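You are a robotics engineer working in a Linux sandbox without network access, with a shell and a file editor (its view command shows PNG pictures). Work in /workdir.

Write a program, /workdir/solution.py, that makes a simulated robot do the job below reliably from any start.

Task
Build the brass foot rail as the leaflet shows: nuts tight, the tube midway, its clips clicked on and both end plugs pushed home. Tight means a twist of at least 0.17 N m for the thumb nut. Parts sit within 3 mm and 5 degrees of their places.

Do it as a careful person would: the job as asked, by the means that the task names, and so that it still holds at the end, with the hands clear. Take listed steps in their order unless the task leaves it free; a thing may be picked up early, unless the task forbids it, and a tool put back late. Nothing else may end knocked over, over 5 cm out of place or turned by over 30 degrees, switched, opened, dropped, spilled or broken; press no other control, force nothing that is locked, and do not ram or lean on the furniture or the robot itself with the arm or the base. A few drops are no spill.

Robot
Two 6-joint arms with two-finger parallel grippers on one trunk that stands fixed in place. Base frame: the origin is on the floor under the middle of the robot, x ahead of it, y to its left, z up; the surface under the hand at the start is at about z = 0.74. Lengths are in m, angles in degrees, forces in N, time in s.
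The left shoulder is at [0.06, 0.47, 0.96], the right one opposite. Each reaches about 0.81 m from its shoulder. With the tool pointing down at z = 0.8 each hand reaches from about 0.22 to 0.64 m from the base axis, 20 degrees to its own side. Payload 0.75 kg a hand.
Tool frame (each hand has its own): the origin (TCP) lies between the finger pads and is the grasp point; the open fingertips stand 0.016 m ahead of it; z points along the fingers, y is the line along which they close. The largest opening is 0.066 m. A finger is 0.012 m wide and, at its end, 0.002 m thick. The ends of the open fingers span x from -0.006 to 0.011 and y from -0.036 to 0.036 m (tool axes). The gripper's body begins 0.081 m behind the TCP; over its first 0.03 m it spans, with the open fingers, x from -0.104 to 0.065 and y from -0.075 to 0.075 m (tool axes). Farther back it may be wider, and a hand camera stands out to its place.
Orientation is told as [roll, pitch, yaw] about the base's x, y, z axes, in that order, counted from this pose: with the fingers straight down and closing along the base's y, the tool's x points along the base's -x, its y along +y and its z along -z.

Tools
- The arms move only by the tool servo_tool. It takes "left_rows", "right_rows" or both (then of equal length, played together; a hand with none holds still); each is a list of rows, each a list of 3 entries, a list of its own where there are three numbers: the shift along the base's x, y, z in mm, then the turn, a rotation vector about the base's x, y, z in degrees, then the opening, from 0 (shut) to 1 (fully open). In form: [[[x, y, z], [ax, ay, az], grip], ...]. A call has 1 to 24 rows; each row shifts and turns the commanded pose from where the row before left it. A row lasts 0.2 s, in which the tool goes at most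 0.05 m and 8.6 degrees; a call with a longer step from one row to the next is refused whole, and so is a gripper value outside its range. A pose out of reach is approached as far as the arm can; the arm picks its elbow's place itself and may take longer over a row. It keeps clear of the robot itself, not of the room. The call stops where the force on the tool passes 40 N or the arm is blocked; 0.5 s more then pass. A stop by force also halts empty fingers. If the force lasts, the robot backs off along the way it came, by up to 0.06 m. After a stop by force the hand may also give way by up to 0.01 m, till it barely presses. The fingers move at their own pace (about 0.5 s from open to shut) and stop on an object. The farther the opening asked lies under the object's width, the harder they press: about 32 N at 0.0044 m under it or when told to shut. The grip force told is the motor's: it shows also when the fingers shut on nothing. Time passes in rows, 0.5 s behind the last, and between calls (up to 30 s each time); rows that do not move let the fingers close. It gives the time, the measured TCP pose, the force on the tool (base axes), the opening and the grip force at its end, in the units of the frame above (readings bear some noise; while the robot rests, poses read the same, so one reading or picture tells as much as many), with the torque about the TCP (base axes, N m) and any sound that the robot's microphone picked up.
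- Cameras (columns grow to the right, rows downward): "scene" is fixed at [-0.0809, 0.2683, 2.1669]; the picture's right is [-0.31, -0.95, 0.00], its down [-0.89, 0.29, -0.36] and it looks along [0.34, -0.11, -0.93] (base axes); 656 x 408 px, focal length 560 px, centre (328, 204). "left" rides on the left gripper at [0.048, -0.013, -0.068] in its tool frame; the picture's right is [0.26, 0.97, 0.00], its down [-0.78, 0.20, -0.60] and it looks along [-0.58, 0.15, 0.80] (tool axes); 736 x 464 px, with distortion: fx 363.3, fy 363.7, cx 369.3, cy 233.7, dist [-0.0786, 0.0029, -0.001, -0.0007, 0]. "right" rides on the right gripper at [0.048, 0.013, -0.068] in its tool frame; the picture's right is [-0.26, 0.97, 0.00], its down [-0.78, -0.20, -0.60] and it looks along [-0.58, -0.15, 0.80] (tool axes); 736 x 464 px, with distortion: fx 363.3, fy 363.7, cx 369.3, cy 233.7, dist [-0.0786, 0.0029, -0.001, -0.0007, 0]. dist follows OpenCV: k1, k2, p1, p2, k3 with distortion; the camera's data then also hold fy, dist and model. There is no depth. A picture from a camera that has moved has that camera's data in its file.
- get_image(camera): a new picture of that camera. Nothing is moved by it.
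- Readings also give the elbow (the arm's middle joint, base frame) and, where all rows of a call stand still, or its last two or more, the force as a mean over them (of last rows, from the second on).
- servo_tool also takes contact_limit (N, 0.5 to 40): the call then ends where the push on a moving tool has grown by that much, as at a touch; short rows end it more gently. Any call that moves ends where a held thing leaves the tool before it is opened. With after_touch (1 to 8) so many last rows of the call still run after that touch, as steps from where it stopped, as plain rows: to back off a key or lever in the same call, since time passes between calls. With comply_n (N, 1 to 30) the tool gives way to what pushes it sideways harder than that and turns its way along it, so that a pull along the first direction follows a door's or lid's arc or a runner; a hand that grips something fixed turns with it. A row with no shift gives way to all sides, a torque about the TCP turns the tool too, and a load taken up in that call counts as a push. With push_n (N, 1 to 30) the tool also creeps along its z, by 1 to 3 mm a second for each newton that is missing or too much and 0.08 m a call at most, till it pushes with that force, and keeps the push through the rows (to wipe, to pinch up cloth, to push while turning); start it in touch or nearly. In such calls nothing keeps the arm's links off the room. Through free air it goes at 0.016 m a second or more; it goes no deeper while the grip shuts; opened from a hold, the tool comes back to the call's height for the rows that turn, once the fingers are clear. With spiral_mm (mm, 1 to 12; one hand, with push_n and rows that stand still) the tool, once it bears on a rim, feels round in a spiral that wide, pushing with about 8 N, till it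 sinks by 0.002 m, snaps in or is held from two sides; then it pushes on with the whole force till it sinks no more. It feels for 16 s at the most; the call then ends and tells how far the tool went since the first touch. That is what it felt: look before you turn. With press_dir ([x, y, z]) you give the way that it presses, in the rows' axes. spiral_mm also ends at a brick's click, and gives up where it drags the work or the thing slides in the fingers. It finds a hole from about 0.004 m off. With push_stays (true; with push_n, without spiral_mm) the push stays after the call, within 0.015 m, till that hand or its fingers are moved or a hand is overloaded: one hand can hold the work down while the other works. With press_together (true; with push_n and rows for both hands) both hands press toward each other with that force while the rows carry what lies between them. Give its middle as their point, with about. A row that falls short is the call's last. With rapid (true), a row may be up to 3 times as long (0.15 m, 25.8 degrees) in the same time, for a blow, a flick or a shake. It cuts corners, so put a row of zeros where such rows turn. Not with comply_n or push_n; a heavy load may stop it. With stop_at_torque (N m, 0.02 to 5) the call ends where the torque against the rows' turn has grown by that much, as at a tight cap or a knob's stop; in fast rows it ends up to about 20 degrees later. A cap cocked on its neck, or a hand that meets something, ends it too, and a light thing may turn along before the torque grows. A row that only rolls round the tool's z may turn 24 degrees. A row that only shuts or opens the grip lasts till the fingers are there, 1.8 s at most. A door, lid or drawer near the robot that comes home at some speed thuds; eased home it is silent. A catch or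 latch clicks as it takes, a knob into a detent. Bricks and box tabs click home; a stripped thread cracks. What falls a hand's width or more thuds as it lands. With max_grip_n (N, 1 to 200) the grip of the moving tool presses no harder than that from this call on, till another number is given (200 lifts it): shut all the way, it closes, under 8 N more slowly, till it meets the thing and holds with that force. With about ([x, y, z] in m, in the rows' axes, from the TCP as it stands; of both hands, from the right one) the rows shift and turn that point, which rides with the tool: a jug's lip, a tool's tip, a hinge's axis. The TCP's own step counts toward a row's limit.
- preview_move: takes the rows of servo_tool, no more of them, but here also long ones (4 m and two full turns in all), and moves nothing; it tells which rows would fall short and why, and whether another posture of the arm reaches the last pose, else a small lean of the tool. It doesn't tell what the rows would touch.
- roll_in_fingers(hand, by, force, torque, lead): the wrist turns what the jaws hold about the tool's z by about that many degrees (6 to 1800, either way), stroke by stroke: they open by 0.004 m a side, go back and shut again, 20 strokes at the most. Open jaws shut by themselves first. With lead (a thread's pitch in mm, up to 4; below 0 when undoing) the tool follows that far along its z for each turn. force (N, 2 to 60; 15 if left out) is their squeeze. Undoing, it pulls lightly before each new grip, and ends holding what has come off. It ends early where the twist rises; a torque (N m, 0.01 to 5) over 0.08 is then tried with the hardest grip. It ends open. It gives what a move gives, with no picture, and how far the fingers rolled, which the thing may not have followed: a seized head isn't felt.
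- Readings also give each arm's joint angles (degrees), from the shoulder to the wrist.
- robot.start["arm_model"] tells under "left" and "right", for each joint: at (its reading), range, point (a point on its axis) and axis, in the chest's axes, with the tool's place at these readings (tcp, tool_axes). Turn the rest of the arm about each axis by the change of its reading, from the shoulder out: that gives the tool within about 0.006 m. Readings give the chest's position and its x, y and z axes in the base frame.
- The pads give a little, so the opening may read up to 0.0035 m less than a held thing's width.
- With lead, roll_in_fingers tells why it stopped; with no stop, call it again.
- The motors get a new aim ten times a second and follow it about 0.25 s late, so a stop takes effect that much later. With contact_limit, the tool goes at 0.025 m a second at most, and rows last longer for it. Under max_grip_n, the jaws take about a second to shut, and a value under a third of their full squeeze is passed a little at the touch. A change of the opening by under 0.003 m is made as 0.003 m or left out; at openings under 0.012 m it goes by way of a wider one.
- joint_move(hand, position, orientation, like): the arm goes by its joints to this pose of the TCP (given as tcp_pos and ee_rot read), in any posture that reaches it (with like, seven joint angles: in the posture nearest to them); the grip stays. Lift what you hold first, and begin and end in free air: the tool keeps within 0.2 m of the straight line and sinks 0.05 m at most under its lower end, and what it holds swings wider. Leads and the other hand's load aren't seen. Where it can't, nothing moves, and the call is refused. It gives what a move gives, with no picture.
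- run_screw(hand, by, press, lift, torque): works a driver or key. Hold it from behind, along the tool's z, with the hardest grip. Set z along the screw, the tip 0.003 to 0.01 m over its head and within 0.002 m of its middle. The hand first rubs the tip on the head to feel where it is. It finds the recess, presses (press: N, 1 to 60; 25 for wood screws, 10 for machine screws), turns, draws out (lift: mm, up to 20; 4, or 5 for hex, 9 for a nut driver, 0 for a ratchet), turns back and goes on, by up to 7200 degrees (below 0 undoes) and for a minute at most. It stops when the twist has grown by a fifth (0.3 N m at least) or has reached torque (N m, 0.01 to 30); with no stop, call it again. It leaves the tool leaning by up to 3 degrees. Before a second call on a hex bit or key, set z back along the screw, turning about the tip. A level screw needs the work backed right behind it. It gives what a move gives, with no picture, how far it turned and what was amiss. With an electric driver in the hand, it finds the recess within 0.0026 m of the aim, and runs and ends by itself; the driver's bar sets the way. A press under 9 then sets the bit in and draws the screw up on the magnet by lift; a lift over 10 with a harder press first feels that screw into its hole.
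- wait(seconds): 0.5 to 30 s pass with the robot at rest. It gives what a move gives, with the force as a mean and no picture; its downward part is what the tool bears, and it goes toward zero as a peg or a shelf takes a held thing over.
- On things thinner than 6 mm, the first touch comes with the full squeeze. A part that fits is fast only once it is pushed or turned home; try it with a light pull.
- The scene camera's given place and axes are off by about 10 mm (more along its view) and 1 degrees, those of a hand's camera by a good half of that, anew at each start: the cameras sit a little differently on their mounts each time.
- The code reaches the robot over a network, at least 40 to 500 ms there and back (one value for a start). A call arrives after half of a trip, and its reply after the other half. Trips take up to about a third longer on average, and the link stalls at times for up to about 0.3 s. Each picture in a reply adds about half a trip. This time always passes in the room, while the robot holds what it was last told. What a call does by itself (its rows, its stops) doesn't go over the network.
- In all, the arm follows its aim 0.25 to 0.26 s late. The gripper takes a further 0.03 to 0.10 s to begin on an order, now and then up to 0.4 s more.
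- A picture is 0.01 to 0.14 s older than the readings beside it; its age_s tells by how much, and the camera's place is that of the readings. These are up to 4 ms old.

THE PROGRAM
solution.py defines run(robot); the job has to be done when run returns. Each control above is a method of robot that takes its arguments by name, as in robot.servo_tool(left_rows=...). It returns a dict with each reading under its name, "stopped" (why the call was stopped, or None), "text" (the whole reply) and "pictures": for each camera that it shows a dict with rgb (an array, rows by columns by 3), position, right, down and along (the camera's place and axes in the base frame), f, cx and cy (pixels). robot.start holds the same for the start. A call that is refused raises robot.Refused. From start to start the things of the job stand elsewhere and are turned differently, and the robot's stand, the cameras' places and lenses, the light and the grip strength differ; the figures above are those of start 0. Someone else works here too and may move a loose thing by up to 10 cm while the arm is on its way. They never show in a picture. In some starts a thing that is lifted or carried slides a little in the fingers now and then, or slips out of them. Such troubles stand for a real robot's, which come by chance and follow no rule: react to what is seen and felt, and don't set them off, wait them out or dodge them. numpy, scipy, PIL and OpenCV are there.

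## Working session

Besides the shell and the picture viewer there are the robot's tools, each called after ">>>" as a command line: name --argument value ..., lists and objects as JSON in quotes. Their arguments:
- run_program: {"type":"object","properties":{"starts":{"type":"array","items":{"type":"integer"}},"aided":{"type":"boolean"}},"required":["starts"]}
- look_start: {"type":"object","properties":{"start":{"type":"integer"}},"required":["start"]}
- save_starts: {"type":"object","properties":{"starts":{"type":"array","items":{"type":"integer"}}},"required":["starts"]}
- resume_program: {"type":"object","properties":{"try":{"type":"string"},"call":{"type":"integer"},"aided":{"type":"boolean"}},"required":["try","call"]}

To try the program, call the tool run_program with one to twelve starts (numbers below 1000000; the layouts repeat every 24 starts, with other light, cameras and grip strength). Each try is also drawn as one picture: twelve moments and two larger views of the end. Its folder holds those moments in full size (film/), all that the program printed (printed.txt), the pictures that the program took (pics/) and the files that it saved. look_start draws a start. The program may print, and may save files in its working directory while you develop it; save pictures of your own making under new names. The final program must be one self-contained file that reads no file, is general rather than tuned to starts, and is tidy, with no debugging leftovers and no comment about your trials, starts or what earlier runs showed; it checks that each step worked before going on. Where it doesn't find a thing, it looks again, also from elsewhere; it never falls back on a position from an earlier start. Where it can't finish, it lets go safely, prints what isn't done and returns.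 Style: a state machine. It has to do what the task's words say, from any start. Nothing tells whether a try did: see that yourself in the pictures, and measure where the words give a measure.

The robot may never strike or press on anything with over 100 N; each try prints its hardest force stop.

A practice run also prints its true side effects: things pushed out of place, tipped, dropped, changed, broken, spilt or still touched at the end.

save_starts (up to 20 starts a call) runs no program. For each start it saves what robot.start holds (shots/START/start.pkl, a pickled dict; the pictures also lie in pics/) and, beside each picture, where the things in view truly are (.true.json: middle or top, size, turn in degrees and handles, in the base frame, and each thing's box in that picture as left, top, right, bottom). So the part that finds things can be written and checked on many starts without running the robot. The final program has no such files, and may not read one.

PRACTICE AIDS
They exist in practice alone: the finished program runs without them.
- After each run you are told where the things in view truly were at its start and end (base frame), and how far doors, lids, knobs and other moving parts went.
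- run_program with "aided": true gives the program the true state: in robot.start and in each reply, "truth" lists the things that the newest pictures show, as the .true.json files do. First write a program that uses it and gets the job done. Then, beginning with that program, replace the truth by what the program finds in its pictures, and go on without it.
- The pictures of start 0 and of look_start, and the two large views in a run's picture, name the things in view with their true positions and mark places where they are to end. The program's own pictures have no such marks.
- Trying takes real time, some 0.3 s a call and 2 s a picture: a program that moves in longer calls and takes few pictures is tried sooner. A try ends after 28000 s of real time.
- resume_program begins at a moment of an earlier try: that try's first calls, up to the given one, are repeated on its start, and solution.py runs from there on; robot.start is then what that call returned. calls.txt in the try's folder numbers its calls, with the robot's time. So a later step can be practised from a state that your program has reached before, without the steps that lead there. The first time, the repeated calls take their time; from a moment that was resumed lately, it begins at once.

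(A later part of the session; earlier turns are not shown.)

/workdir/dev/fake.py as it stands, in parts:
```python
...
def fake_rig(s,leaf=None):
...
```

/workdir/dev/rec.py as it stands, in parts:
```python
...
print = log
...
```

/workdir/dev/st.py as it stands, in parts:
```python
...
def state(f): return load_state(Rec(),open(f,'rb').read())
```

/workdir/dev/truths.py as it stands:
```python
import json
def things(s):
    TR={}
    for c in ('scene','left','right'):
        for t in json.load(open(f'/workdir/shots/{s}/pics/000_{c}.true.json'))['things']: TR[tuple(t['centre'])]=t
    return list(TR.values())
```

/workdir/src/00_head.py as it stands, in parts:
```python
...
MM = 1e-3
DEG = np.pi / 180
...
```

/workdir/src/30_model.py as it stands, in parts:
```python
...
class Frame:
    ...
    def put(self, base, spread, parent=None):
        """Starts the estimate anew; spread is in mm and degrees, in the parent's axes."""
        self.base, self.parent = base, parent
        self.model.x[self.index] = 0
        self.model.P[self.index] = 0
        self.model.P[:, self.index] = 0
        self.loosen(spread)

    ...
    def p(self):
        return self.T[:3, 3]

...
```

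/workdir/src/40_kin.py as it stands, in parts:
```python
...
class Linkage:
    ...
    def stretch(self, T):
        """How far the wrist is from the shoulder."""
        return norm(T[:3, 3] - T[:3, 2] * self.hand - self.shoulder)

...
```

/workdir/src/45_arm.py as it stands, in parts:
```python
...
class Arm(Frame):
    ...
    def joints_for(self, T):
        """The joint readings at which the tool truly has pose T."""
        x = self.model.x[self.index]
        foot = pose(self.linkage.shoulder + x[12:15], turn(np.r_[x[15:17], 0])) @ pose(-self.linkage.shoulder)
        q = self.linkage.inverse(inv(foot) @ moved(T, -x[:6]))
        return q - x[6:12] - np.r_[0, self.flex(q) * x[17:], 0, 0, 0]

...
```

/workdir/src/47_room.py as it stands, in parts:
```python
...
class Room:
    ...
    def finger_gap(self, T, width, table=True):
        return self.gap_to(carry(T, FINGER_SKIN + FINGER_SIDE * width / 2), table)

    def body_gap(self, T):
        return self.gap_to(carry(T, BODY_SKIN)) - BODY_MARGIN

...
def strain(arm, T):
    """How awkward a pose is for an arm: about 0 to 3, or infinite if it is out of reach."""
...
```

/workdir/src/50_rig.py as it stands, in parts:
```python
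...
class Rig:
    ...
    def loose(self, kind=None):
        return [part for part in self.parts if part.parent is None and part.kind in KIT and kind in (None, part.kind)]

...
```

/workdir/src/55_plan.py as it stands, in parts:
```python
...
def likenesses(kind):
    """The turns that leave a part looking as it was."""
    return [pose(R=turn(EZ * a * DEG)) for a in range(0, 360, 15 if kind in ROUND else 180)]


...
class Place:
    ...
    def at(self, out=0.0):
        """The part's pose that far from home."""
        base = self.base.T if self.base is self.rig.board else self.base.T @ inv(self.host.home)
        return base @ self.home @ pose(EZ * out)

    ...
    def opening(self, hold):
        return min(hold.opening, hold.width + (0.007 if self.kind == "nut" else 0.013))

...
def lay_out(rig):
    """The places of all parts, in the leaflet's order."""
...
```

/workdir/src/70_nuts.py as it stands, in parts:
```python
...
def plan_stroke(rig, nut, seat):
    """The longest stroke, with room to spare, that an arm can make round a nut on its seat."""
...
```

```bash
cd /workdir; cat runs/031*/log.txt | cut -c1-420; grep -v '^  ' runs/026*/log.txt | cut -c1-260 | tail -22
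```

```text
before [('tube', 0.02), ('plug', -0.197), ('plug', 0.236)]
grip 0.035 [ 1.4  -0.86 -0.14 -0.05 -0.28 -0.13]
PULLED right [  0.19 -11.    -0.29   0.1    0.14  -0.21] [ 5.4  1.9 -7. ] (None, None) [('tube', 0.02), ('plug', -0.207), ('plug', 0.236)]
back [-0.2  -0.48  0.18  0.01 -0.19  0.06] [('tube', 0.02), ('plug', -0.197), ('plug', 0.236)]
before [('tube', 0.02), ('plug', -0.197), ('plug', 0.237)]
grip 0.0357 [-0.92  0.38 -0.47  0.1  -0.05 -0.27]
PULLED left [ 0.85 13.16  0.06  0.15  0.01  0.04] [-3.1 -0.5  0.8] (None, None) [('tube', 0.02), ('plug', -0.197), ('plug', 0.25)]
back [-0.14  0.37 -0.03  0.   -0.16 -0.09] [('tube', 0.02), ('plug', -0.197), ('plug', 0.237)]
press 15 [array([-1.96, -0.32, -0.33]), array([-1.26,  0.58, -2.24])] [array([ -3.1, -14.6,   2.1]), array([ 0.9, 16. , -2.8])] (None, None) [36, 33]
   later [array([-2.06, -0.33, -0.24]), array([-1.26,  0.6 , -2.15])] [array([ -2.8, -15. ,   0.4]), array([ 1.1, 16. , -2.8])] (None, None)
press 22 [array([-2.26, -0.24, -0.24]), array([-0.86,  0.71, -2.05])] [array([  2.1, -20.6,  -0.9]), array([-0.7, 23. , -2.3])] (None, None) [52, 48]
   later [array([-2.45, -0.05, -0.25]), array([-0.76,  0.62, -2.04])] [array([  1.5, -20.6,  -0.5]), array([-1.7, 23.4, -2.1])] (None, None)
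  STOP stopped in row 4 (left hand): the arm was blocked (hand on something outside); the commanded pose is now the measured one
press 27 [array([-2.26, -0.56, -0.35]), array([-1.06,  0.1 , -1.84])] [array([ 0.4, -0.2, -1.2]), array([-1. ,  0.1,  0.7])] (None, 'stopped in row 4 (left hand): the arm was blocked (hand on something outside); the commanded pose is now the measured one') [10, 9]
   later [array([-2.26, -0.56, -0.35]), array([-1.06,  0.09, -1.74])] [array([ 1.3,  0.3, -1.3]), array([-1. ,  0.3,  1.1])] (None, None)
  STOP stopped in row 9 (right hand): the arm was blocked (hand on something outside); the commanded pose is now the measured one
press 32 [array([-2.26, -0.54, -0.24]), array([-0.56, -0.27, -1.45])] [array([ 0.4, -2. , -0.8]), array([-1.7,  0. ,  0.1])] (None, 'stopped in row 9 (right hand): the arm was blocked (hand on something outside); the commanded pose is now the measured one') [10, 9]
   later [array([-2.26, -0.54, -0.24]), array([-0.56, -0.19, -1.24])] [array([-0.1, -0.3, -0.8]), array([-1.3, -0.9,  0.9])] (None, None)
ripper_width: 0.0
left_grasp_force: 25.8
left_joint angles: [0.2, 52.3, 0.0, 100.6, 87.8, 92.8, -69.1]
left_elbow: [0.3339, 0.469, 1.096]
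right_tcp_pos: [0.4685, -0.2418, 0.8335]
right_ee_rot: [90.6, -1.1, -2.0]
right_wrist_force: [-0.1, -0.3, -0.8]
right_mean force: [0.23, -0.29, -0.05]
right_wrist_torque: [-0.07, 0.0, 0.05]
right_gripper_width: 0.0
right_grasp_force: 26.1
right_joint angles: [4.1, 51.3, 0.0, 102.7, 95.7, 88.0, -65.3]
right_elbow: [0.3309, -0.451, 1.1009]
chest position: [-0.0002, -0.0003, 0.9601]
chest axes: [[1.0, 0.0, 0.0], [0.0, 1.0, 0.0], [0.0, 0.0, 1.0]]
stops so far: 2
off [array([ -0.03, -29.59,  -0.03]), array([ 0.75, 32.21, -1.26])]
  check tube [0.5611967268582713, 0.6046976351484915] [-0.92 -0.03 -0.29] 0.15595817722919475 [([0.46, 0.019, 0.832], 23.0, 90, [0.813, 0.851])]
before [('tube', 0.019), ('plug', -0.197), ('plug', 0.236)]
grip 0.0355 [ 0.23  0.12 -0.22 -0.06  0.22 -0.15]
PULLED right [  0.31 -10.68  -0.21   0.08  -0.08  -0.11] [ 5.   1.9 -1. ] (None, None) [('tube', 0.019), ('plug', -0.208), ('plug', 0.236)]
back [-0.11 -0.34  0.46  0.07 -0.4   0.09] [('tube', 0.019), ('plug', -0.197), ('plug', 0.236)]
before [('tube', 0.019), ('plug', -0.197), ('plug', 0.236)]
grip 0.0355 [-0.8   0.57  0.12  0.27  0.25  0.04]
PULLED left [ 1.21 12.36 -0.59  0.13  0.    0.2 ] [-1.  -1.6  0.9] (None, None) [('tube', 0.019), ('plug', -0.197), ('plug', 0.248)]
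back [-0.13  0.46 -0.43  0.13  0.01 -0.02] [('tube', 0.019), ('plug', -0.197), ('plug', 0.236)]
True
pull right w 0.0377 0.0362 [array([1.12, 0.36, 0.46]), array([-0.1 ,  0.17,  0.26])]
f 4 apart 0.57 [-3.2 -3.8 -0.2] [ 1.4  2.1 -3. ] (None, None)
f 8 apart 11.25 [-5.2 -4.   1.2] [ 1.3  2.4 -6.9] (None, None)
[0.033, 0.25, -0.194]
touch [array([-1.17, -0.38, -0.93]), array([-1.57, -0.26,  0.13])]
together 10 [array([-0.27, -0.32, -0.64,  0.05,  0.09,  0.17]), array([-0.88, -0.24,  0.22,  0.06,  0.22,  0.15])] [-1.2 11.5 -3.3] [-10.1 -12.3   6.2] (None, None) ['clock: 544.5', 'left_mean force: [-0.17, 9.52, -4.54]', 'right_mean force: [-10.6, -11.49, 5.
together 20 [array([ 6.24,  0.03,  0.88, -0.36,  0.32,  2.03]), array([ 5.94,  0.25,  2.17,  0.55,  0.37, -1.55])] [-6.3 20.3 -0.2] [-17.8 -24.6   9.6] (None, None) ['clock: 547.5', 'left_mean force: [-5.27, 18.43, -0.74]', 'right_mean force: [-15.95, -20.91, 
together 30 [array([12.24, -0.05,  2.51, -0.67,  0.43,  3.7 ]), array([13.98, -0.28,  3.49,  0.75,  0.52, -3.16])] [-2.3 -0.1  1.8] [ 0.1 -1.   0.6] (None, 'stopped in row 7 (right hand): the force on the tool passed its limit at 40 N (the readings are from af
[0.029, 0.245, -0.188]
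[array([12.98, 31.35, -0.77, -0.26,  0.67,  3.95]), array([ 12.35, -29.52,   1.85,   0.69,   0.6 ,  -3.15])]
[0.029, 0.246, -0.188]
True
pull right w 0.0377 0.036 [array([ 0.19, -0.26, -0.05]), array([-0.13, -0.82,  0.29])]
f 4 apart 0.65 [-0.9 -2.8  0.2] [ 3.4  3.  -0.5] (None, None)
f 8 apart 9.26 [ 0.8 -4.9 -3.6] [-4.1  1.  -0.4] (None, None)
[0.032, 0.249, -0.194]
True
pull left w 0.036 0.0377 [array([ 0.17, -0.45, -0.3 ]), array([0.14, 0.92, 0.26])]
f 4 apart 3.21 [-3.4 -0.5  1.1] [ 0.6  2.8 -2.2] (None, None)
[0.029, 0.249, -0.187]
```

View /workdir/start0/pics/000_scene.png

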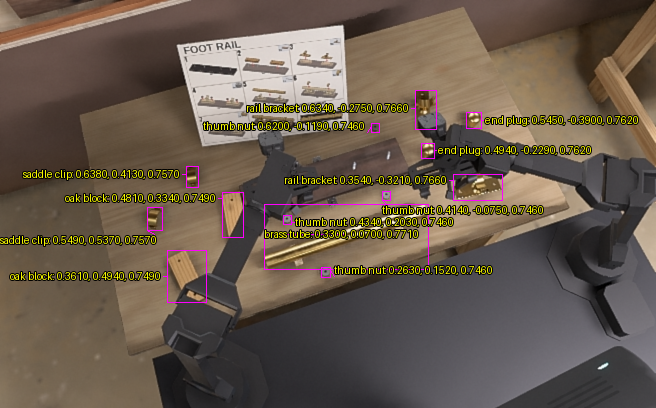

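```bash
cd /workdir; ls v | head -50; ls runs/006_start0/pics | head -40
```

```text
a.png
b.png
c.png
000_left.json
000_left.png
000_right.json
000_right.png
000_scene.json
000_scene.png
006_left.json
006_left.png
008_left.json
008_left.png
013_left.json
013_left.png
016_left.json
016_left.png
018_left.json
018_left.png
023_left.json
023_left.png
025_left.json
025_left.png
028_left.json
028_left.png
030_left.json
030_left.png
036_right.json
036_right.png
039_right.json
039_right.png
041_right.json
041_right.png
046_right.json
046_right.png
048_right.json
048_right.png
053_right.json
053_right.png
058_right.json
058_right.png
062_right.json
062_right.png
```

```bash
cd /workdir; python3 - <<'E'
import glob,cv2,numpy as np
best=[]
for f in glob.glob('runs/00[1-7]_start*/pics/*_left.png')+glob.glob('runs/00[1-7]_start*/pics/*_right.png'):
    im=cv2.imread(f); w=(im.min(2)>170).mean(); best.append((w,f))
print(sorted(best)[-6:])
E
```

```text
[(np.float64(0.281001101011994), 'runs/004_start0/pics/010_left.png'), (np.float64(0.3190211534857571), 'runs/004_start0/pics/014_left.png'), (np.float64(0.3194896692278861), 'runs/004_start0/pics/007_left.png'), (np.float64(0.35394314561469264), 'runs/004_start0/pics/016_left.png'), (np.float64(0.3602768928035982), 'runs/004_start0/pics/012_left.png'), (np.float64(0.3755475777736132), 'runs/004_start0/pics/018_left.png')]
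```

View /workdir/runs/004_start0/pics/018_left.png

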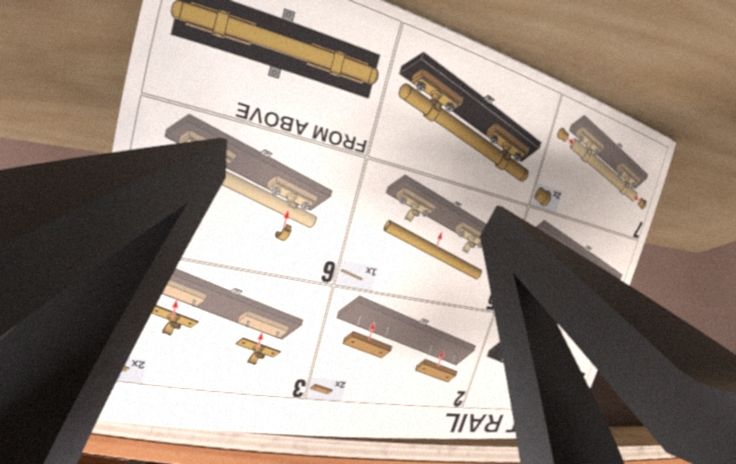

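```bash
cd /workdir; awk '/^== fetch plug/{p=1} p' runs/030_start11/log.txt | cut -c1-190 | head -48
```

```text
== fetch plug7 call 269 clock 485 cpu 50 n 164
leg plug [ 0.54 -0.19  0.74] right -12 38 0.5 None
  new nut 0.66 0.09 [745.62 -23.33 740.  ] up
  approach plug right 0.69 [-0.21 -0.55 -0.    0.   -0.01  0.  ]
  at [ 0.45 -0.83  0.77  0.03 -0.04 -0.01]
  width 0.0365 [ 0.25 -1.01  0.54 -0.08 -0.03  0.38]
  hold [('plug', 0.58)] [-0.31  0.16 -0.66 -0.6  -0.57 -0.  ] width 0.0365
== insert plug7 call 278 clock 502 cpu 51 n 164
  hold [('plug', 0.52), ('board', 0.72), ('tube', 0.57), ('clip', 0.67), ('block', 0.73), ('bracket', 0.59)] [ 0.24 -0.16  0.03  0.28  0.31  0.23] width 0.0365
  hold [('plug', 0.52), ('board', 0.75), ('tube', 0.61), ('clip', 0.69), ('block', 0.69), ('bracket', 0.6)] [-0.01 -0.02 -0.05  0.11 -0.08  0.16] width 0.0365
  settled True [ -0.25 -30.2   -0.12   0.05  -0.02  -0.13]
  entered [  4.65 -23.34  -0.07   0.25   0.08  -0.5 ]
  hold [('plug', 0.61), ('board', 0.73), ('tube', 0.41), ('clip', 0.72), ('block', 0.66), ('bracket', 0.6)] [-0.06 -0.01  0.03 -0.02 -0.09  0.16] width 0.0365
  miss [-0.53 -4.51 23.61] 0.6349009786409762 want 18.7
  hold [('plug', 0.55), ('board', 0.74), ('tube', 0.54), ('clip', 0.69), ('block', 0.69), ('bracket', 0.6)] [ 0.04  0.01 -0.05  0.    0.07 -0.08] width 0.0365
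  settled True [  0.47 -30.41  -0.57   0.02  -0.08  -0.2 ]
  entered [  4.35 -23.02  -0.4    0.11  -0.04  -0.5 ]
  hold [('plug', 0.61), ('board', 0.74), ('tube', 0.42), ('clip', 0.67), ('block', 0.65), ('bracket', 0.6)] [-0.05 -0.02  0.03  0.05 -0.11  0.2 ] width 0.0365
  miss [-0.89 -4.17 23.48] 0.5986430265546094 want 18.7
  hold [('plug', 0.53), ('board', 0.74), ('tube', 0.59), ('clip', 0.72), ('block', 0.7), ('bracket', 0.63)] [-0.01 -0.04  0.02  0.06 -0.   -0.01] width 0.0365
  settled False [ -1.8  -30.01  -0.31  -0.14   0.34  -0.26]
  entered [ -0.19 -20.45  -0.14  -0.01   0.04  -0.23]
  hold [('plug', 0.57), ('board', 0.75), ('tube', 0.61), ('clip', 0.67), ('block', 0.66), ('bracket', 0.63)] [ 0.21  0.09 -0.05 -0.09  0.33  0.17] width 0.0365
  miss [-0.3   0.22 20.87] 0.3270683316862131 want 18.7
  home [ -0.18 -10.12  -0.25   0.07   0.19  -0.12]
  check plug [('board', 0.73), ('tube', 0.53), ('plug', 0.67), ('clip', 0.63), ('block', 0.71), ('bracket', 0.71)] [-1.95 -0.15 11.09] 0.7719643218321832
insert: the plug is not in its place
== recover plug7 call 310 clock 550 cpu 55 n 164
== find_parts plug7 call 310 clock 550 cpu 55 n 164
== clear plug7 call 310 clock 550 cpu 55 n 164
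== fetch plug7 call 310 clock 550 cpu 57 n 164
leg plug [ 0.52 -0.07  0.83] right 12 38 1.9 None
  approach plug right 0.68 [ 0.9   1.48 -0.17 -0.22  0.25 -0.59]
  at [-0.27 -0.41  0.5  -0.17  0.11 -0.09]
  width 0.0365 [ 0.67 -0.02  2.59 -0.12 -0.22  0.15]
HEARD pop
  hold [('plug', 0.51)] [ 1.8  -0.04 -0.44 -0.15  3.3  -0.02] width 0.0365
== insert plug7 call 323 clock 575 cpu 59 n 164
  hold [('plug', 0.5), ('board', 0.44), ('tube', 0.16), ('clip', 0.14), ('block', 0.65), ('bracket', 0.07)] [ 0.68 -0.04  0.1   0.14  1.44  0.15] width 0.0365
  hold [('plug', 0.49), ('board', 0.43), ('tube', 0.11), ('clip', 0.22), ('block', 0.52), ('bracket', 0.08)] [ 2.45  0.18 -0.25 -0.46  4.47  0.07] width 0.0365
HEARD pop
  settled False [ 17.99 -36.89  19.53   2.8   -0.72  -2.67]
  entered [ 23.69 -34.06  17.6    2.53  -0.47  -3.69]
  hold [('plug', 0.4), ('board', 0.44), ('tube', 0.15), ('clip', 0.0), ('block', 0.67), ('bracket', 0.12)] [ 0.6  -0.03 -0.05  0.46  0.93  0.09] width 0.0365
  miss [ 16.58 -22.8   34.44] 3.4555700059377212 want 18.7
  hold [('plug', 0.41), ('board', 0.39), ('tube', 0.11), ('clip', 0.35), ('block', 0.71), ('bracket', 0.11)] [ 0.64  0.07 -0.05  0.14  0.86  0.07] width 0.0365
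  settled False [ 14.51 -34.78  18.98   2.72  -0.52  -2.51]
  entered [ 21.88 -33.48  17.56   2.72  -0.08  -3.66]
```

```bash
cd /workdir; awk '/^== fetch clip/{p=1} p' runs/030_start10/log.txt | cut -c1-170 | sed -n '18,75p'; grep -B8 'block is not held' runs/030_start10/log.txt | cut -c1-170
```

```text
  hold [('clip', 0.44), ('board', 0.71), ('tube', 0.33), ('bracket', 0.48), ('block', 0.0)] [ 0.    0.05 -0.06  0.3   0.19  0.2 ] width 0.0548
  settled False [ 0.61  0.52 16.11  0.1  -0.27  0.29]
  entered [ 0.07  0.75  4.42  0.11  0.09 -0.09]
  hold [('clip', 0.42), ('board', 0.71), ('tube', 0.44), ('bracket', 0.41), ('block', 0.0)] [ 0.24  0.08 -0.15 -0.29  0.3  -0.06] width 0.0548
  miss [0.09 0.43 4.43] 0.37961750031989816 want 4.0
  check clip [('board', 0.68), ('tube', 0.29), ('clip', 0.63), ('bracket', 0.4), ('block', 0.39)] [ 0.56 -0.02  1.3 ] 0.39490004537988865
== fasten clip5 call 273 clock 408 cpu 46 n 164
  check clip [('board', 0.0), ('tube', 0.65), ('clip', 0.7), ('bracket', 0.72), ('block', 0.55)] [ 0.43 -0.17  1.37] 0.9042547332173081
  press (0, 21, 0) 2 [-1.41 -1.47  1.38 -0.28  0.23  0.05] [-2.4 -1.3  6.9] offset 0.0037662145083439337
  press (0, 21, 0) 8 [-1.73 -1.66  0.98  0.09  0.75 -0.09] [-7.8 -5.  10.9] offset 0.007024438555720105
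HEARD snap
  press (0, 21, 0) 12 [-1.93 -2.05 -0.24  0.04  0.85 -0.2 ] [ 6.5  1.8 14.4] offset 0.018221988641949387
  check clip [('board', 0.0), ('tube', 0.63), ('clip', 0.73), ('bracket', 0.72), ('block', 0.58)] [ 0.26 -0.25 -0.11] 1.0570918766139883
== fetch clip6 call 285 clock 424 cpu 46 n 164
leg clip [0.7  0.47 0.74] left 24 24 4.5 None
  approach clip left 0.65 [-0.72 -0.67 -0.   -0.   -0.   -0.09]
  at [-0.13 -0.53  0.96  0.12 -0.19 -0.27]
  width 0.0232 [-0.52 -0.23  1.25  0.26 -0.07 -0.09]
  hold [('clip', 0.71)] [ 0.48 -0.22 -0.13  0.93  4.72 -0.37] width 0.0232
== insert clip6 call 294 clock 439 cpu 47 n 164
insert: the clip is not held so that it can be set in place
== recover clip6 call 294 clock 439 cpu 47 n 164
  hold [('clip', 0.72)] [ 0.14  0.1  -0.32 -0.16 -0.1  -0.3 ] width 0.0232
  put down [ 1.54 -0.38  0.92 -0.06 -0.35  0.03]
== find_parts clip6 call 301 clock 452 cpu 48 n 164
search ['nut']
search ['nut']
search ['nut']
search ['nut']
search ['nut']
search ['nut']
search ['nut']
search ['nut']
search ['nut']
  gone nut [ 0.5  -0.2   0.74] 0.4 0.39586428
  new nut 0.72 0.22 [ 210.15 -251.55  740.  ] up
search ['nut']
  new nut 0.8 0.29 [318.81 150.99 740.  ] up
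  new nut 0.98 0.77 [ 502.25 -200.42  740.  ] up
search ['nut']
  gone nut [0.51 0.2  0.74] 0.33 0.3034489
  new nut 0.83 0.28 [215.96   8.35 740.  ] up
search ['nut']
  new nut 0.62 0.5 [514.98 -87.08 740.  ] up
search ['nut']
search ['nut']
  new nut 0.81 0.18 [220.76 -50.43 740.  ] up
search ['nut']
search ['nut']
search ['nut']
search ['nut']
search ['nut']
  new nut 0.78 0.54 [ 257.21 -415.45  740.  ] up
== clear clip6 call 340 clock 501 cpu 55 n 164
== fetch clip6 call 340 clock 501 cpu 56 n 164
leg clip [0.51 0.48 0.74] left 46 56 4.4 None
  approach clip left 0.75 [-0.58 -0.3  -0.    0.    0.    0.33]
  at [-0.51 -0.49 -0.21  0.   -0.02 -0.34]
  check block [('board', 0.73), ('block', 0.66)] [-0.17 -0.23 -0.31] 0.3254583988679491
== fetch block1 call 81 clock 130 cpu 23 n 164
leg block [0.51 0.3  0.74] left 40 50 6.4 None
  approach block left 0.62 [-1.03 -0.12  0.01  0.01 -0.   -0.02]
  at [ 0.04 -0.22  1.19 -0.19  0.17  0.06]
  width 0.0491 [ 0.13 -0.32  1.   -0.19  0.17  0.16]
  hold [('block', 0.61)] [ 0.15  0.22  0.11  0.38 -0.74  0.9 ] width 0.0491
== insert block1 call 93 clock 149 cpu 24 n 164
insert: the block is not held so that it can be set in place
```

```bash
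cd /workdir; cat dev/st.py dev/sub.py dev/t30.py dev/fake.py; grep -n '^== insert\|^insert\|^leg' runs/030_start10/log.txt | cut -c1-120 | tail -42; python3 - <<'E'
import pickle
s=pickle.load(open('shots/0/start.pkl','rb'))
print(s['arm_model']['left']['range'])
E
```

```text
exec(open('/workdir/dev/lib.py').read())
exec(open('/workdir/dev/aided.py').read())
def log(*a): print(*a)
class Rec:
    truth=None
    class Refused(Exception): pass
def state(f): return load_state(Rec(),open(f,'rb').read())
def sub(f,a,b):
    f='/workdir/src/'+f; s=open(f).read(); assert s.count(a)==1,(f,a,s.count(a)); open(f,'w').write(s.replace(a,b))
def cut(f,a,z,b):
    """replace from the start of a up to (not including) z, or the end"""
    f='/workdir/src/'+f; s=open(f).read(); assert s.count(a)==1,(f,a,s.count(a)); i=s.index(a); j=s.index(z,i+1) if z else len(s); open(f,'w').write(s[:i]+b+s[j:])
exec(open('/workdir/dev/fake.py').read())
for s in map(int,sys.argv[1:]):
    rig=fake_rig(s); out=f'{s:2d} ({rig.board.p[0]:.2f},{rig.board.p[1]:+.2f})'; t0=time.time(); places=lay_out(rig)
    for i in range(8):
        m=plan_clearing(rig,places)
        if m is None: break
        if isinstance(m,Drag): out+=f' [DRAG {m.part.kind} {((m.end[:2,3]-m.part.p[:2])*1e3).round()} {m.cost:.1f}]'; m.part.put(m.end,[0]*6)
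        else: out+=f' [MOVE {m.part.kind} {m.hold.lean}/{m.cost-3:.1f}]'; m.part.put(m.rest,[0]*6)
    for place in places:
        if place.kind=='tube': part=rig.loose('tube')[0]
        else:
            out+=' '+place.kind[:2]+':'
            for i in range(4):
                leg=plan_leg(rig,place)
                if leg is None: out+='NONE'; part=(rig.loose(place.kind)+[None])[0]; break
                out+=f'{leg.arm.name[0]}{leg.hold.lean}/{leg.cost:.0f}'; part=leg.part
                if leg.rest is None: break
                out+='>'; part.put(leg.rest,[0]*6)
        if part: part.put(place.home,[0]*6,rig.board); place.part=part
    print(out,f't{time.time()-t0:.0f}',flush=True)
# a kinematic stand-in (no pictures) for the planner
exec(open('/workdir/dev/lib.py').read()); exec(open('/workdir/dev/truths.py').read()); U=np.repeat([MM,DEG],3)
log=print
def fake_rig(s,leaf=None):
    class R: pass
    r=R(); r.start=pickle.load(open(f'/workdir/shots/{s}/start.pkl','rb')); rig=Rig(r)
    for t in things(s):
        if t['name'] in KIND:
            p=Part(rig.model,KIND[t['name']]); p.put(truepose(t),[0]*6); rig.parts.append(p)
    tube=[p for p in rig.parts if p.kind=='tube'][0]; tube.put(flat_pose(*tube.p,np.pi/2),[0]*6)
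    rig.board=b=Part(rig.model,'board'); b.put(flat_pose(tube.p[0]+.18,tube.p[1],TABLE_Z,np.pi/2),[0]*6); rig.parts.append(b)
    p=Part(rig.model,'tube rests'); p.put(flat_pose(*tube.p[:2],TABLE_Z,np.pi/2),[0]*6); rig.obstacles.append(p)
    for t in things(s):
        if t['name']=='leaflet':
            p=Part(rig.model,'leaflet'); p.put(flat_pose(*t['centre'][:2],TABLE_Z,t['yaw']*DEG+np.pi),[0]*6); rig.obstacles.append(p)
    return rig
44:leg block [0.36 0.15 0.74] right -33 50 3.5 None
49:== insert block0 call 65 clock 109 cpu 22 n 164
59:leg block [0.51 0.3  0.74] left 40 50 6.4 None
64:== insert block1 call 93 clock 149 cpu 24 n 164
65:insert: the block is not held so that it can be set in place
72:leg block [0.49 0.39 0.74] left 40 50 6.3 None
77:== insert block1 call 107 clock 170 cpu 28 n 164
92:leg bracket [ 0.65 -0.36  0.74] right -24 24 0.7 None
97:== insert bracket2 call 137 clock 210 cpu 30 n 164
117:leg bracket [ 0.4  -0.36  0.74] right 0 24 4.0 [ 0.36 -0.06  0.74]
125:leg bracket [ 0.36 -0.06  0.74] left -33 24 1.4 None
131:== insert bracket3 call 195 clock 289 cpu 36 n 164
151:leg clip [0.7  0.31 0.74] left -33 56 5.3 [0.36 0.   0.74]
159:leg clip [0.36 0.   0.74] right -33 56 2.1 None
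165:== insert clip5 call 258 clock 388 cpu 44 n 164
181:leg clip [0.7  0.47 0.74] left 24 24 4.5 None
186:== insert clip6 call 294 clock 439 cpu 47 n 164
187:insert: the clip is not held so that it can be set in place
222:leg clip [0.51 0.48 0.74] left 46 56 4.4 None
227:== insert clip6 call 349 clock 515 cpu 57 n 164
228:insert: the clip has turned too far in the fingers
235:leg clip [0.49 0.42 0.74] left 46 56 4.3 None
240:== insert clip6 call 365 clock 537 cpu 59 n 164
241:insert: the clip has turned too far in the fingers
249:leg clip [0.49 0.42 0.74] left 46 56 4.3 None
254:== insert clip6 call 379 clock 560 cpu 62 n 164
255:insert: the clip is not held so that it can be set in place
262:leg clip [0.5  0.48 0.74] left 46 56 4.3 None
267:== insert clip6 call 396 clock 586 cpu 65 n 164
268:insert: the clip has turned too far in the fingers
275:leg clip [0.49 0.42 0.74] left 46 56 4.2 None
280:== insert clip6 call 410 clock 608 cpu 68 n 164
281:insert: the clip is not held so that it can be set in place
288:leg clip [0.49 0.42 0.74] left 46 56 4.2 None
293:== insert clip6 call 423 clock 629 cpu 71 n 164
294:insert: the clip is not held so that it can be set in place
301:leg clip [0.5  0.48 0.74] left 46 56 4.3 None
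306:== insert clip6 call 437 clock 651 cpu 74 n 164
307:insert: the clip is not held so that it can be set in place
314:leg clip [0.51 0.48 0.74] left 46 56 4.3 None
319:== insert clip6 call 451 clock 670 cpu 76 n 164
320:insert: the clip is not held so that it can be set in place
[[-175.0, 175.0], [-104.0, 70.0], [0.0, 0.0], [2.0, 178.0], [-175.0, 175.0], [-105.0, 126.0], [-175.0, 175.0]]
```

```bash
cd /workdir; cat > dev/t31.py <<'E'
exec(open('/workdir/dev/st.py').read())
np.set_printoptions(suppress=True,precision=1,linewidth=200)
for n in (93,294,349,365,379):
    job,st=state(f'runs/030_start10/state_{n}.pkl'); rig=job.rig; place=job.place; arm=[a for a in rig.arms if a.held][0]
    print(n,st,place.kind,arm.name,arm.hold.lean, 'x',rig.model.x[arm.index[6:12]]/DEG, rig.model.x[arm.index[12:15]]/MM)
    room=rig.room()
    for like in likenesses(place.kind):
        for out in (place.short,place.clear+.007,place.clear+.024,place.clear+.02+0):
            T=place.at(out)@like@arm.hold.tool
            if arm.linkage.stretch(T)<.63: print('  out',round(out*1e3),'stretch',round(arm.linkage.stretch(T),4),arm.joints_for(T)/DEG,round(strain(arm,T),1),'fg',round(room.finger_gap(T,place.opening(arm.hold),False)*1e3,1),'bg',round(room.body_gap(T)*1e3,1))
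E
python3 dev/t31.py
```

```text
93 recover block left 40 x [-0.   0.5 -0.2  0.9 -1.4  0.8] [-2.  -3.3  1.1]
  out 0 stretch 0.5883 [-18.3  79.6  27.2 -43.9  67.2 -94.3] inf fg 4.8 bg 23.0
  out 45 stretch 0.5877 [-18.2  75.   27.8 -42.8  70.2 -97.2] 0.9 fg 30.0 bg 23.0
  out 62 stretch 0.5883 [-18.2  73.6  27.3 -42.3  71.6 -98.6] 0.8 fg 30.0 bg 23.0
  out 58 stretch 0.5881 [-18.2  73.9  27.4 -42.4  71.3 -98.3] 0.8 fg 30.0 bg 23.0
294 recover clip left 24 x [ 0.  -0.1  0.3  0.8 -1.5  0.9] [-0.7 -4.3  0.6]
  out 4 stretch 0.6049 [-36.9  75.2  11.4  10.1  78.7 141.6] inf fg 2.8 bg 23.0
  out 17 stretch 0.607 [-36.9  76.5   6.4  10.   82.4 142.3] inf fg 14.8 bg 23.0
  out 34 stretch 0.6102 [-36.9  78.2  -0.2   9.8  87.2 143.3] inf fg 30.0 bg 23.0
  out 30 stretch 0.6094 [-36.9  78.6  -0.2   9.8  86.8 143.2] inf fg 27.5 bg 23.0
349 recover clip left 46 x [-0.  -0.2  0.3  0.8 -1.5  0.9] [-0.4 -4.   0.7]
  out 4 stretch 0.596 [-20.6  77.3  21.6 -47.5  70.7 -98.8] 1.6 fg 6.6 bg 21.6
  out 17 stretch 0.5966 [ -20.6   76.3   21.1  -47.1   71.7 -100. ] 1.5 fg 14.5 bg 23.0
  out 34 stretch 0.5978 [ -20.6   75.3   19.8  -46.6   73.3 -101.7] inf fg 24.6 bg 23.0
  out 30 stretch 0.5975 [ -20.6   75.5   20.2  -46.7   72.9 -101.3] 1.5 fg 22.0 bg 23.0
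365 recover clip left 46 x [-0.  -0.2  0.3  0.8 -1.5  0.9] [-0.4 -4.1  0.7]
  out 4 stretch 0.596 [-20.6  77.3  21.6 -47.5  70.7 -99.4] 1.6 fg 6.7 bg 21.9
  out 17 stretch 0.5966 [ -20.5   76.3   21.1  -47.1   71.7 -100.6] 1.5 fg 14.6 bg 23.0
  out 34 stretch 0.5978 [ -20.5   75.3   19.8  -46.5   73.3 -102.3] inf fg 24.9 bg 23.0
  out 30 stretch 0.5975 [ -20.5   75.5   20.2  -46.7   72.9 -101.9] 1.5 fg 22.2 bg 23.0
379 recover clip left 46 x [-0.  -0.3  0.3  0.8 -1.5  0.9] [-0.4 -4.1  0.8]
  out 4 stretch 0.5974 [-20.4  78.   20.2 -47.5  71.7 -99.6] 1.8 fg 6.7 bg 21.8
  out 17 stretch 0.598 [ -20.4   77.1   19.6  -47.1   72.8 -100.8] inf fg 14.5 bg 23.0
  out 34 stretch 0.5992 [ -20.4   76.1   18.3  -46.6   74.4 -102.6] inf fg 25.0 bg 23.0
  out 30 stretch 0.5988 [ -20.4   76.3   18.7  -46.7   74.  -102.1] inf fg 22.4 bg 23.0
```

```bash
cd /workdir; cat > dev/t32.py <<'E'
exec(open('/workdir/dev/fake.py').read())
for s in map(int,sys.argv[1:]):
    rig=fake_rig(s); out=f'{s:2d} ({rig.board.p[0]:.2f},{rig.board.p[1]:+.2f})'; places=lay_out(rig)
    for place in places[:8]:
        part=rig.loose(place.kind)[0]; part.put(place.home,[0]*6,rig.board); place.part=part
        if place.kind=='nut':
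            st=plan_stroke(rig,part,place.at()); out+=f'  {st.arm.name[0]} lean {st.hold.lean} span {(st.last-st.first)/DEG:.0f} c{st.cost:.1f}'
    print(out,flush=True)
E
python3 dev/t32.py 9 0 1 11 4 7 13 10 19; grep -c stroke runs/029_start10/log.txt; grep '^==\|^stroke' runs/029_start10/log.txt | grep -A2 'fasten nut' | cut -c1-100 | head -30; awk '/^== fetch nut/{p=1} p' runs/030_start23/log.txt | grep -v '^    stroke\|STOP' | cut -c1-150 | head -50
```

```text
 9 (0.46,+0.02)  r lean -12 span 165 c1.0  r lean 6 span 165 c1.5  l lean 6 span 165 c1.1  l lean -12 span 165 c1.1
 0 (0.51,+0.07)  r lean -12 span 138 c1.3  l lean -36 span 90 c2.7  l lean 6 span 165 c1.1  l lean -12 span 165 c1.1
 1 (0.51,-0.13)  r lean -12 span 162 c1.1  r lean 6 span 165 c1.1  r lean -18 span 102 c1.9  l lean -18 span 108 c1.8
11 (0.51,+0.12)  r lean -18 span 111 c1.7  l lean -24 span 96 c2.0  l lean 6 span 165 c1.1  l lean -12 span 162 c1.1
 4 (0.56,+0.02)  r lean -12 span 123 c1.5  l lean -48 span 36 c6.2  l lean 30 span 36 c5.3  l lean -12 span 138 c1.3
 7 (0.56,-0.08)  r lean -12 span 162 c1.1  r lean 0 span 78 c2.3  r lean -42 span 75 c3.4  l lean -18 span 93 c2.0
13 (0.56,+0.07)  r lean -18 span 99 c1.9  l lean -42 span 69 c3.7  l lean 0 span 78 c2.6  l lean -12 span 162 c1.1
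10 (0.61,-0.03)  r lean -18 span 93 c2.0  r lean 36 span 24 c7.7  l lean -54 span 21 c14.1  l lean -24 span 84 c2.4
19 (0.61,-0.03)  r lean -18 span 93 c2.0  r lean 36 span 24 c7.7  l lean -54 span 21 c14.1  l lean -24 span 84 c2.4
1352
== fasten nut4 call 215 clock 319 cpu 40 n 158
stroke right -18 354 447 2.0
== fetch nut5 call 312 clock 503 cpu 43 n 158
--
== fasten nut5 call 342 clock 549 cpu 48 n 158
stroke right 42 267 294 7.6
== recover nut5 call 1160 clock 1828 cpu 58 n 158
--
== fasten nut5 call 1161 clock 1829 cpu 59 n 158
stroke right 42 267 294 7.6
== recover nut5 call 1867 clock 2963 cpu 69 n 158
--
== fasten nut5 call 1868 clock 2964 cpu 71 n 158
stroke right 42 267 294 7.6
== recover nut5 call 2549 clock 4071 cpu 79 n 158
--
== fasten nut5 call 2550 clock 4072 cpu 80 n 158
stroke right 42 267 294 7.5
== recover nut5 call 3293 clock 5261 cpu 89 n 158
--
== fasten nut5 call 3294 clock 5263 cpu 91 n 158
stroke right 42 267 294 7.5
== recover nut5 call 4150 clock 6598 cpu 101 n 158
--
== fasten nut5 call 4151 clock 6599 cpu 102 n 158
stroke right 42 267 294 7.5
== recover nut5 call 4289 clock 6798 cpu 105 n 158
--
== fasten nut5 call 4290 clock 6799 cpu 107 n 158
stroke right 42 267 294 7.5
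== fetch nut4 call 169 clock 337 cpu 49 n 164
leg nut [ 0.47 -0.24  0.74] right -12 22 0.1 None
  new nut 0.72 0.17 [ 756.09 -143.64  740.  ] up
  new nut 0.69 0.0 [ 716.   -134.15  750.21] [0. 1. 0.]
  approach nut right 0.54 [ 0.35 -0.42  0.    0.   -0.   -0.  ]
  at [ 0.49 -0.25  0.87 -0.02 -0.17 -0.09]
  width 0.0202 [ 0.19 -0.46  0.56  0.01 -0.04 -0.17]
  hold [('nut', 0.53)] [ 0.49 -0.27  0.22  0.03  1.32 -0.04] width 0.0202
== insert nut4 call 180 clock 359 cpu 52 n 164
  hold [('nut', 0.54), ('board', 0.67), ('block', 0.68), ('bracket', 0.62)] [0.01 0.08 0.01 0.01 0.11 0.09] width 0.0202
  hold [('nut', 0.54), ('board', 0.73), ('block', 0.7), ('bracket', 0.66)] [-0.01  0.01 -0.01 -0.13 -0.06  0.3 ] width 0.0202
  settled True [ 0.52  0.31 17.86  0.21 -0.08 -0.1 ]
  entered [-0.84 -0.08  7.99 -0.07  0.07  0.11]
  hold [('nut', 0.56), ('board', 0.74), ('block', 0.68), ('bracket', 0.66)] [ 0.05  0.02 -0.11  0.04  0.03  0.3 ] width 0.0202
  miss [-0.16  0.24  8.  ] 0.05969155771058792 want 7.600000000000001
  check nut [('board', 0.74), ('block', 0.75), ('nut', 0.52), ('bracket', 0.68)] [-0.4   0.52  7.24] 0.1870570410508126
== fasten nut4 call 192 clock 377 cpu 53 n 164
stroke right -12 312 447 1.3
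  check nut [('board', 0.62), ('block', 0.69), ('nut', 0.53), ('bracket', 0.64)] [0.33 0.14 5.44] 0.22498320730420443
  height 5.4 turns 0.0 [([0.51, -0.115, 0.798], 156.0, 0, [0.792, 0.804])]
  straddle [ 0.56  0.51  3.59  0.1  -0.2   0.01]
  check nut [('board', 0.65), ('block', 0.44), ('nut', 0.53), ('bracket', 0.55)] [ 0.16 -0.64  2.84] 0.09092576075922827
  height 2.8 turns 3.75 [([0.51, -0.115, 0.794], -108.0, 0, [0.788, 0.8])]
  straddle [-0.9  -0.85  0.46 -0.18  0.29  0.29]
  check nut [('board', 0.67), ('block', 0.46), ('nut', 0.51), ('bracket', 0.59)] [ 0.42 -0.41  0.07] 0.25487299165250793
  height 0.1 turns 6.1 [([0.51, -0.115, 0.792], 139.0, 0, [0.786, 0.798])]
  straddle [-0.22  1.59  0.58  0.12  0.08  0.34]
== fetch nut5 call 274 clock 575 cpu 56 n 164
leg nut [0.28 0.3  0.74] left -24 22 1.7 None
  gone nut [0.28 0.02 0.74] 0.44 0.3184875
  approach nut left 0.53 [-0.75  0.32 -0.    0.    0.    0.  ]
  at [ 0.4  -0.79  0.33  0.15 -0.05 -0.1 ]
  width 0.0209 [ 0.34 -1.62  0.34 -0.16  0.1  -0.38]
  hold [('nut', 0.41)] [-0.96  0.44  0.86 -0.3   0.11  0.04] width 0.0209
== insert nut5 call 286 clock 601 cpu 58 n 164
  hold [('nut', 0.45), ('board', 0.69), ('block', 0.63), ('nut', 0.07), ('bracket', 0.47)] [ 0.26  0.02 -0.19 -0.14  0.19 -0.12] width 0.0209
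  hold [('nut', 0.46), ('board', 0.64), ('block', 0.6), ('nut', 0.3), ('bracket', 0.52)] [-0.1   0.03  0.11 -0.06 -0.07 -0.17] width 0.0209
  settled True [-0.25 -0.12 17.31  0.2   0.06  0.15]
  entered [ 0.81  0.1   9.01  0.2  -0.1  -0.07]
  hold [('nut', 0.46), ('board', 0.72), ('block', 0.57), ('nut', 0.26), ('bracket', 0.62)] [-0.04  0.04  0.07 -0.15 -0.04 -0.2 ] width 0.0209
  miss [ 0.42 -0.68  8.7 ] 0.25928652193427354 want 7.600000000000001
  check nut [('board', 0.71), ('block', 0.63), ('nut', 0.15), ('nut', 0.5), ('bracket', 0.61)] [ 0.34 -0.45  5.78] 0.07390254494948023
== fasten nut5 call 299 clock 624 cpu 61 n 164
stroke left -36 93 183 2.6
  check nut [('board', 0.64), ('block', 0.62), ('nut', 0.41), ('nut', 0.49), ('bracket', 0.57)] [ 0.48 -0.34  6.02] 0.14329814274654867
  height 6.0 turns 0.0 [([0.51, -0.015, 0.798], -139.0, 0, [0.792, 0.804])]
  straddle [-0.78  0.55 -0.74  0.15  0.12 -0.16]
  check nut [('board', 0.65), ('block', 0.61), ('nut', 0.44), ('nut', 0.47), ('bracket', 0.52)] [ 0.41 -0.36  2.26] 0.1669737343742496
  height 2.3 turns 3.75 [([0.51, -0.015, 0.794], -60.0, 0, [0.788, 0.8])]
  straddle [0.95 0.59 0.58 0.08 0.04 0.15]
```

```bash
cd /workdir; awk '/^== fasten nut5/{p=1} p' runs/029_start10/log.txt | grep -v '^    stroke' | grep -v 'check nut' | cut -c1-150 | head -50;  awk '/^== fasten nut5/{p=1} p' runs/029_start10/log.txt | grep '^    stroke' | cut -c1-150 | sed -n '1,14p'
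```

```text
== fasten nut5 call 342 clock 549 cpu 48 n 158
stroke right 42 267 294 7.6
  height 8.2 turns 0.0 firm 0 limit 0.2 [([0.61, -0.115, 0.798], 91.0, 0, [0.792, 0.804])]
  height 6.4 turns 2.54 firm 0 limit 0.2 [([0.61, -0.115, 0.796], -40.0, 0, [0.79, 0.802])]
  height 4.3 turns 5.07 firm 0 limit 0.2 [([0.61, -0.115, 0.793], -171.0, 0, [0.787, 0.799])]
  STOP stopped in row 3 (right hand): the torque grew by the amount asked; the commanded pose is now the measured one
  height 2.8 turns 6.65 firm 1 limit 0.2 [([0.61, -0.115, 0.792], 70.0, 0, [0.786, 0.798])]
  STOP stopped in row 4 (right hand): the torque grew by the amount asked; the commanded pose is now the measured one
  height 2.9 turns 8.89 firm 1 limit 0.25 [([0.61, -0.115, 0.792], 66.0, 0, [0.786, 0.798])]
  height 2.7 turns 11.4 firm 0 limit 0.3 [([0.61, -0.115, 0.792], 63.0, 0, [0.786, 0.798])]
  height 2.7 turns 13.93 firm 0 limit 0.3 [([0.61, -0.115, 0.792], 61.0, 0, [0.786, 0.798])]
fasten: the nut does not come tight
== recover nut5 call 1160 clock 1828 cpu 58 n 158
== find_parts nut5 call 1161 clock 1829 cpu 58 n 158
== clear nut5 call 1161 clock 1829 cpu 58 n 158
== fasten nut5 call 1161 clock 1829 cpu 59 n 158
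stroke right 42 267 294 7.6
  height 2.8 turns 0.0 firm 0 limit 0.2 [([0.61, -0.115, 0.792], 58.0, 0, [0.786, 0.798])]
  STOP stopped in row 4 (right hand): the torque grew by the amount asked; the commanded pose is now the measured one
  height 2.5 turns 0.07 firm 1 limit 0.2 [([0.61, -0.115, 0.792], 58.0, 0, [0.786, 0.798])]
  STOP stopped in row 4 (right hand): the torque grew by the amount asked; the commanded pose is now the measured one
  height 2.7 turns 0.14 firm 1 limit 0.25 [([0.61, -0.115, 0.792], 58.0, 0, [0.786, 0.798])]
  STOP stopped in row 4 (right hand): the torque grew by the amount asked; the commanded pose is now the measured one
  height 2.9 turns 1.39 firm 1 limit 0.3 [([0.61, -0.115, 0.792], 56.0, 0, [0.786, 0.798])]
  STOP stopped in row 4 (right hand): the torque grew by the amount asked; the commanded pose is now the measured one
  height 2.6 turns 2.05 firm 1 limit 0.35 [([0.61, -0.115, 0.792], 53.0, 0, [0.786, 0.798])]
  STOP stopped in row 4 (right hand): the torque grew by the amount asked; the commanded pose is now the measured one
  height 2.6 turns 2.56 firm 1 limit 0.39999999999999997 [([0.61, -0.115, 0.792], 53.0, 0, [0.786, 0.798])]
  height 2.4 turns 5.11 firm 0 limit 0.44999999999999996 [([0.61, -0.115, 0.792], 51.0, 0, [0.786, 0.798])]
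  height 2.1 turns 7.66 firm 0 limit 0.44999999999999996 [([0.61, -0.115, 0.792], 49.0, 0, [0.786, 0.798])]
  height 2.2 turns 10.2 firm 0 limit 0.44999999999999996 [([0.61, -0.115, 0.792], 49.0, 0, [0.786, 0.798])]
  height 2.1 turns 12.71 firm 0 limit 0.44999999999999996 [([0.61, -0.115, 0.792], 48.0, 0, [0.786, 0.798])]
fasten: the nut does not come tight
== recover nut5 call 1867 clock 2963 cpu 69 n 158
== find_parts nut5 call 1868 clock 2964 cpu 70 n 158
== clear nut5 call 1868 clock 2964 cpu 70 n 158
== fasten nut5 call 1868 clock 2964 cpu 71 n 158
stroke right 42 267 294 7.6
  height 1.8 turns 0.0 firm 0 limit 0.2 [([0.61, -0.115, 0.792], 49.0, 0, [0.786, 0.798])]
  STOP stopped in row 4 (right hand): the torque grew by the amount asked; the commanded pose is now the measured one
  height 1.8 turns 0.07 firm 1 limit 0.2 [([0.61, -0.115, 0.792], 49.0, 0, [0.786, 0.798])]
  height 1.8 turns 2.63 firm 0 limit 0.25 [([0.61, -0.115, 0.792], 48.0, 0, [0.786, 0.798])]
  STOP stopped in row 4 (right hand): the torque grew by the amount asked; the commanded pose is now the measured one
  height 1.7 turns 4.68 firm 1 limit 0.25 [([0.61, -0.115, 0.792], 48.0, 0, [0.786, 0.798])]
  height 1.7 turns 7.18 firm 0 limit 0.3 [([0.61, -0.115, 0.792], 48.0, 0, [0.786, 0.798])]
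  height 1.9 turns 9.69 firm 0 limit 0.3 [([0.61, -0.115, 0.792], 48.0, 0, [0.786, 0.798])]
  height 1.6 turns 12.26 firm 0 limit 0.3 [([0.61, -0.115, 0.792], 47.0, 0, [0.786, 0.798])]
fasten: the nut does not come tight
== recover nut5 call 2549 clock 4071 cpu 79 n 158
== find_parts nut5 call 2550 clock 4072 cpu 79 n 158
    stroke 27 of 27 from [ 0.69 -0.37  0.37  0.16 -0.14 -0.08] w 0.0208 lag [0.08 0.52 0.49] M [-0.01 -0.08  0.21] end [0.06 0.98 0.17]
    stroke 27 of 27 from [ 0.25 -0.2   0.58 -0.04 -0.12  0.01] w 0.0205 lag [-0.08  0.01  0.65] M [ 0.12 -0.2   0.22] end [-0.29  1.27  0.28]
    stroke 27 of 27 from [ 0.65  0.06  0.78 -0.05 -0.32 -0.3 ] w 0.02 lag [-0.15  0.08  0.78] M [-0.07 -0.18  0.18] end [0.51 0.89 0.4 ]
    stroke 27 of 27 from [-0.44 -0.31  0.42 -0.19  0.19  0.  ] w 0.0208 lag [0.29 0.68 0.12] M [-0.08 -0.11  0.18] end [-0.9   1.26  0.49]
    stroke 26 of 27 from [-1.15 -0.11 -1.15  0.14  0.31 -0.47] w 0.0208 lag [ 0.22  1.12 -0.11] M [0.03 0.   0.2 ] end [-1.71  1.39 -1.46]
    stroke 26 of 27 from [ 0.09  0.78 -0.14  0.09  0.11 -0.23] w 0.0203 lag [-0.01  0.43  0.52] M [-0.11 -0.02  0.17] end [-0.23  1.04 -0.28]
    stroke 27 of 27 from [-0.17 -0.22  0.13  0.03  0.18  0.2 ] w 0.0203 lag [0.17 0.73 0.2 ] M [ 0.08 -0.11  0.22] end [-0.56  1.03  0.18]
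    stroke 27 of 27 from [-0.15 -0.82  0.84 -0.12 -0.13 -0.06] w 0.0208 lag [-0.29 -0.08  0.48] M [ 0.06 -0.03  0.09] end [-0.53  1.18  0.62]
    stroke 27 of 27 from [-0.57  0.69  0.08  0.1   0.19  0.17] w 0.0203 lag [0.06 0.13 0.42] M [ 0.   -0.03  0.17] end [-0.85  1.37 -0.02]
    stroke 27 of 27 from [ 0.84 -0.32  0.96 -0.04 -0.22 -0.19] w 0.0203 lag [0.21 0.03 0.33] M [ 0.09 -0.13  0.2 ] end [0.38 0.94 0.99]
    stroke 27 of 27 from [ 0.19  0.08 -0.07 -0.18 -0.14  0.27] w 0.0208 lag [-0.02  0.45  0.46] M [ 0.06 -0.2   0.18] end [-0.55  1.11 -0.17]
    stroke 27 of 27 from [-0.34  0.2   0.01 -0.33  0.19  0.17] w 0.0208 lag [0.1  0.59 0.62] M [-0.15  0.06  0.14] end [-0.58  1.05 -0.11]
    stroke 27 of 27 from [-0.16  0.57  0.67 -0.1   0.08  0.36] w 0.0203 lag [-0.23  0.24  0.68] M [-0.1  -0.05  0.14] end [-0.42  1.2   0.59]
    stroke 27 of 27 from [-0.32 -1.66 -3.3  -0.49  0.26  0.11] w 0.0205 lag [-0.4   0.45  0.92] M [-0.11 -0.02  0.2 ] end [-1.05  1.52 -3.47]
```

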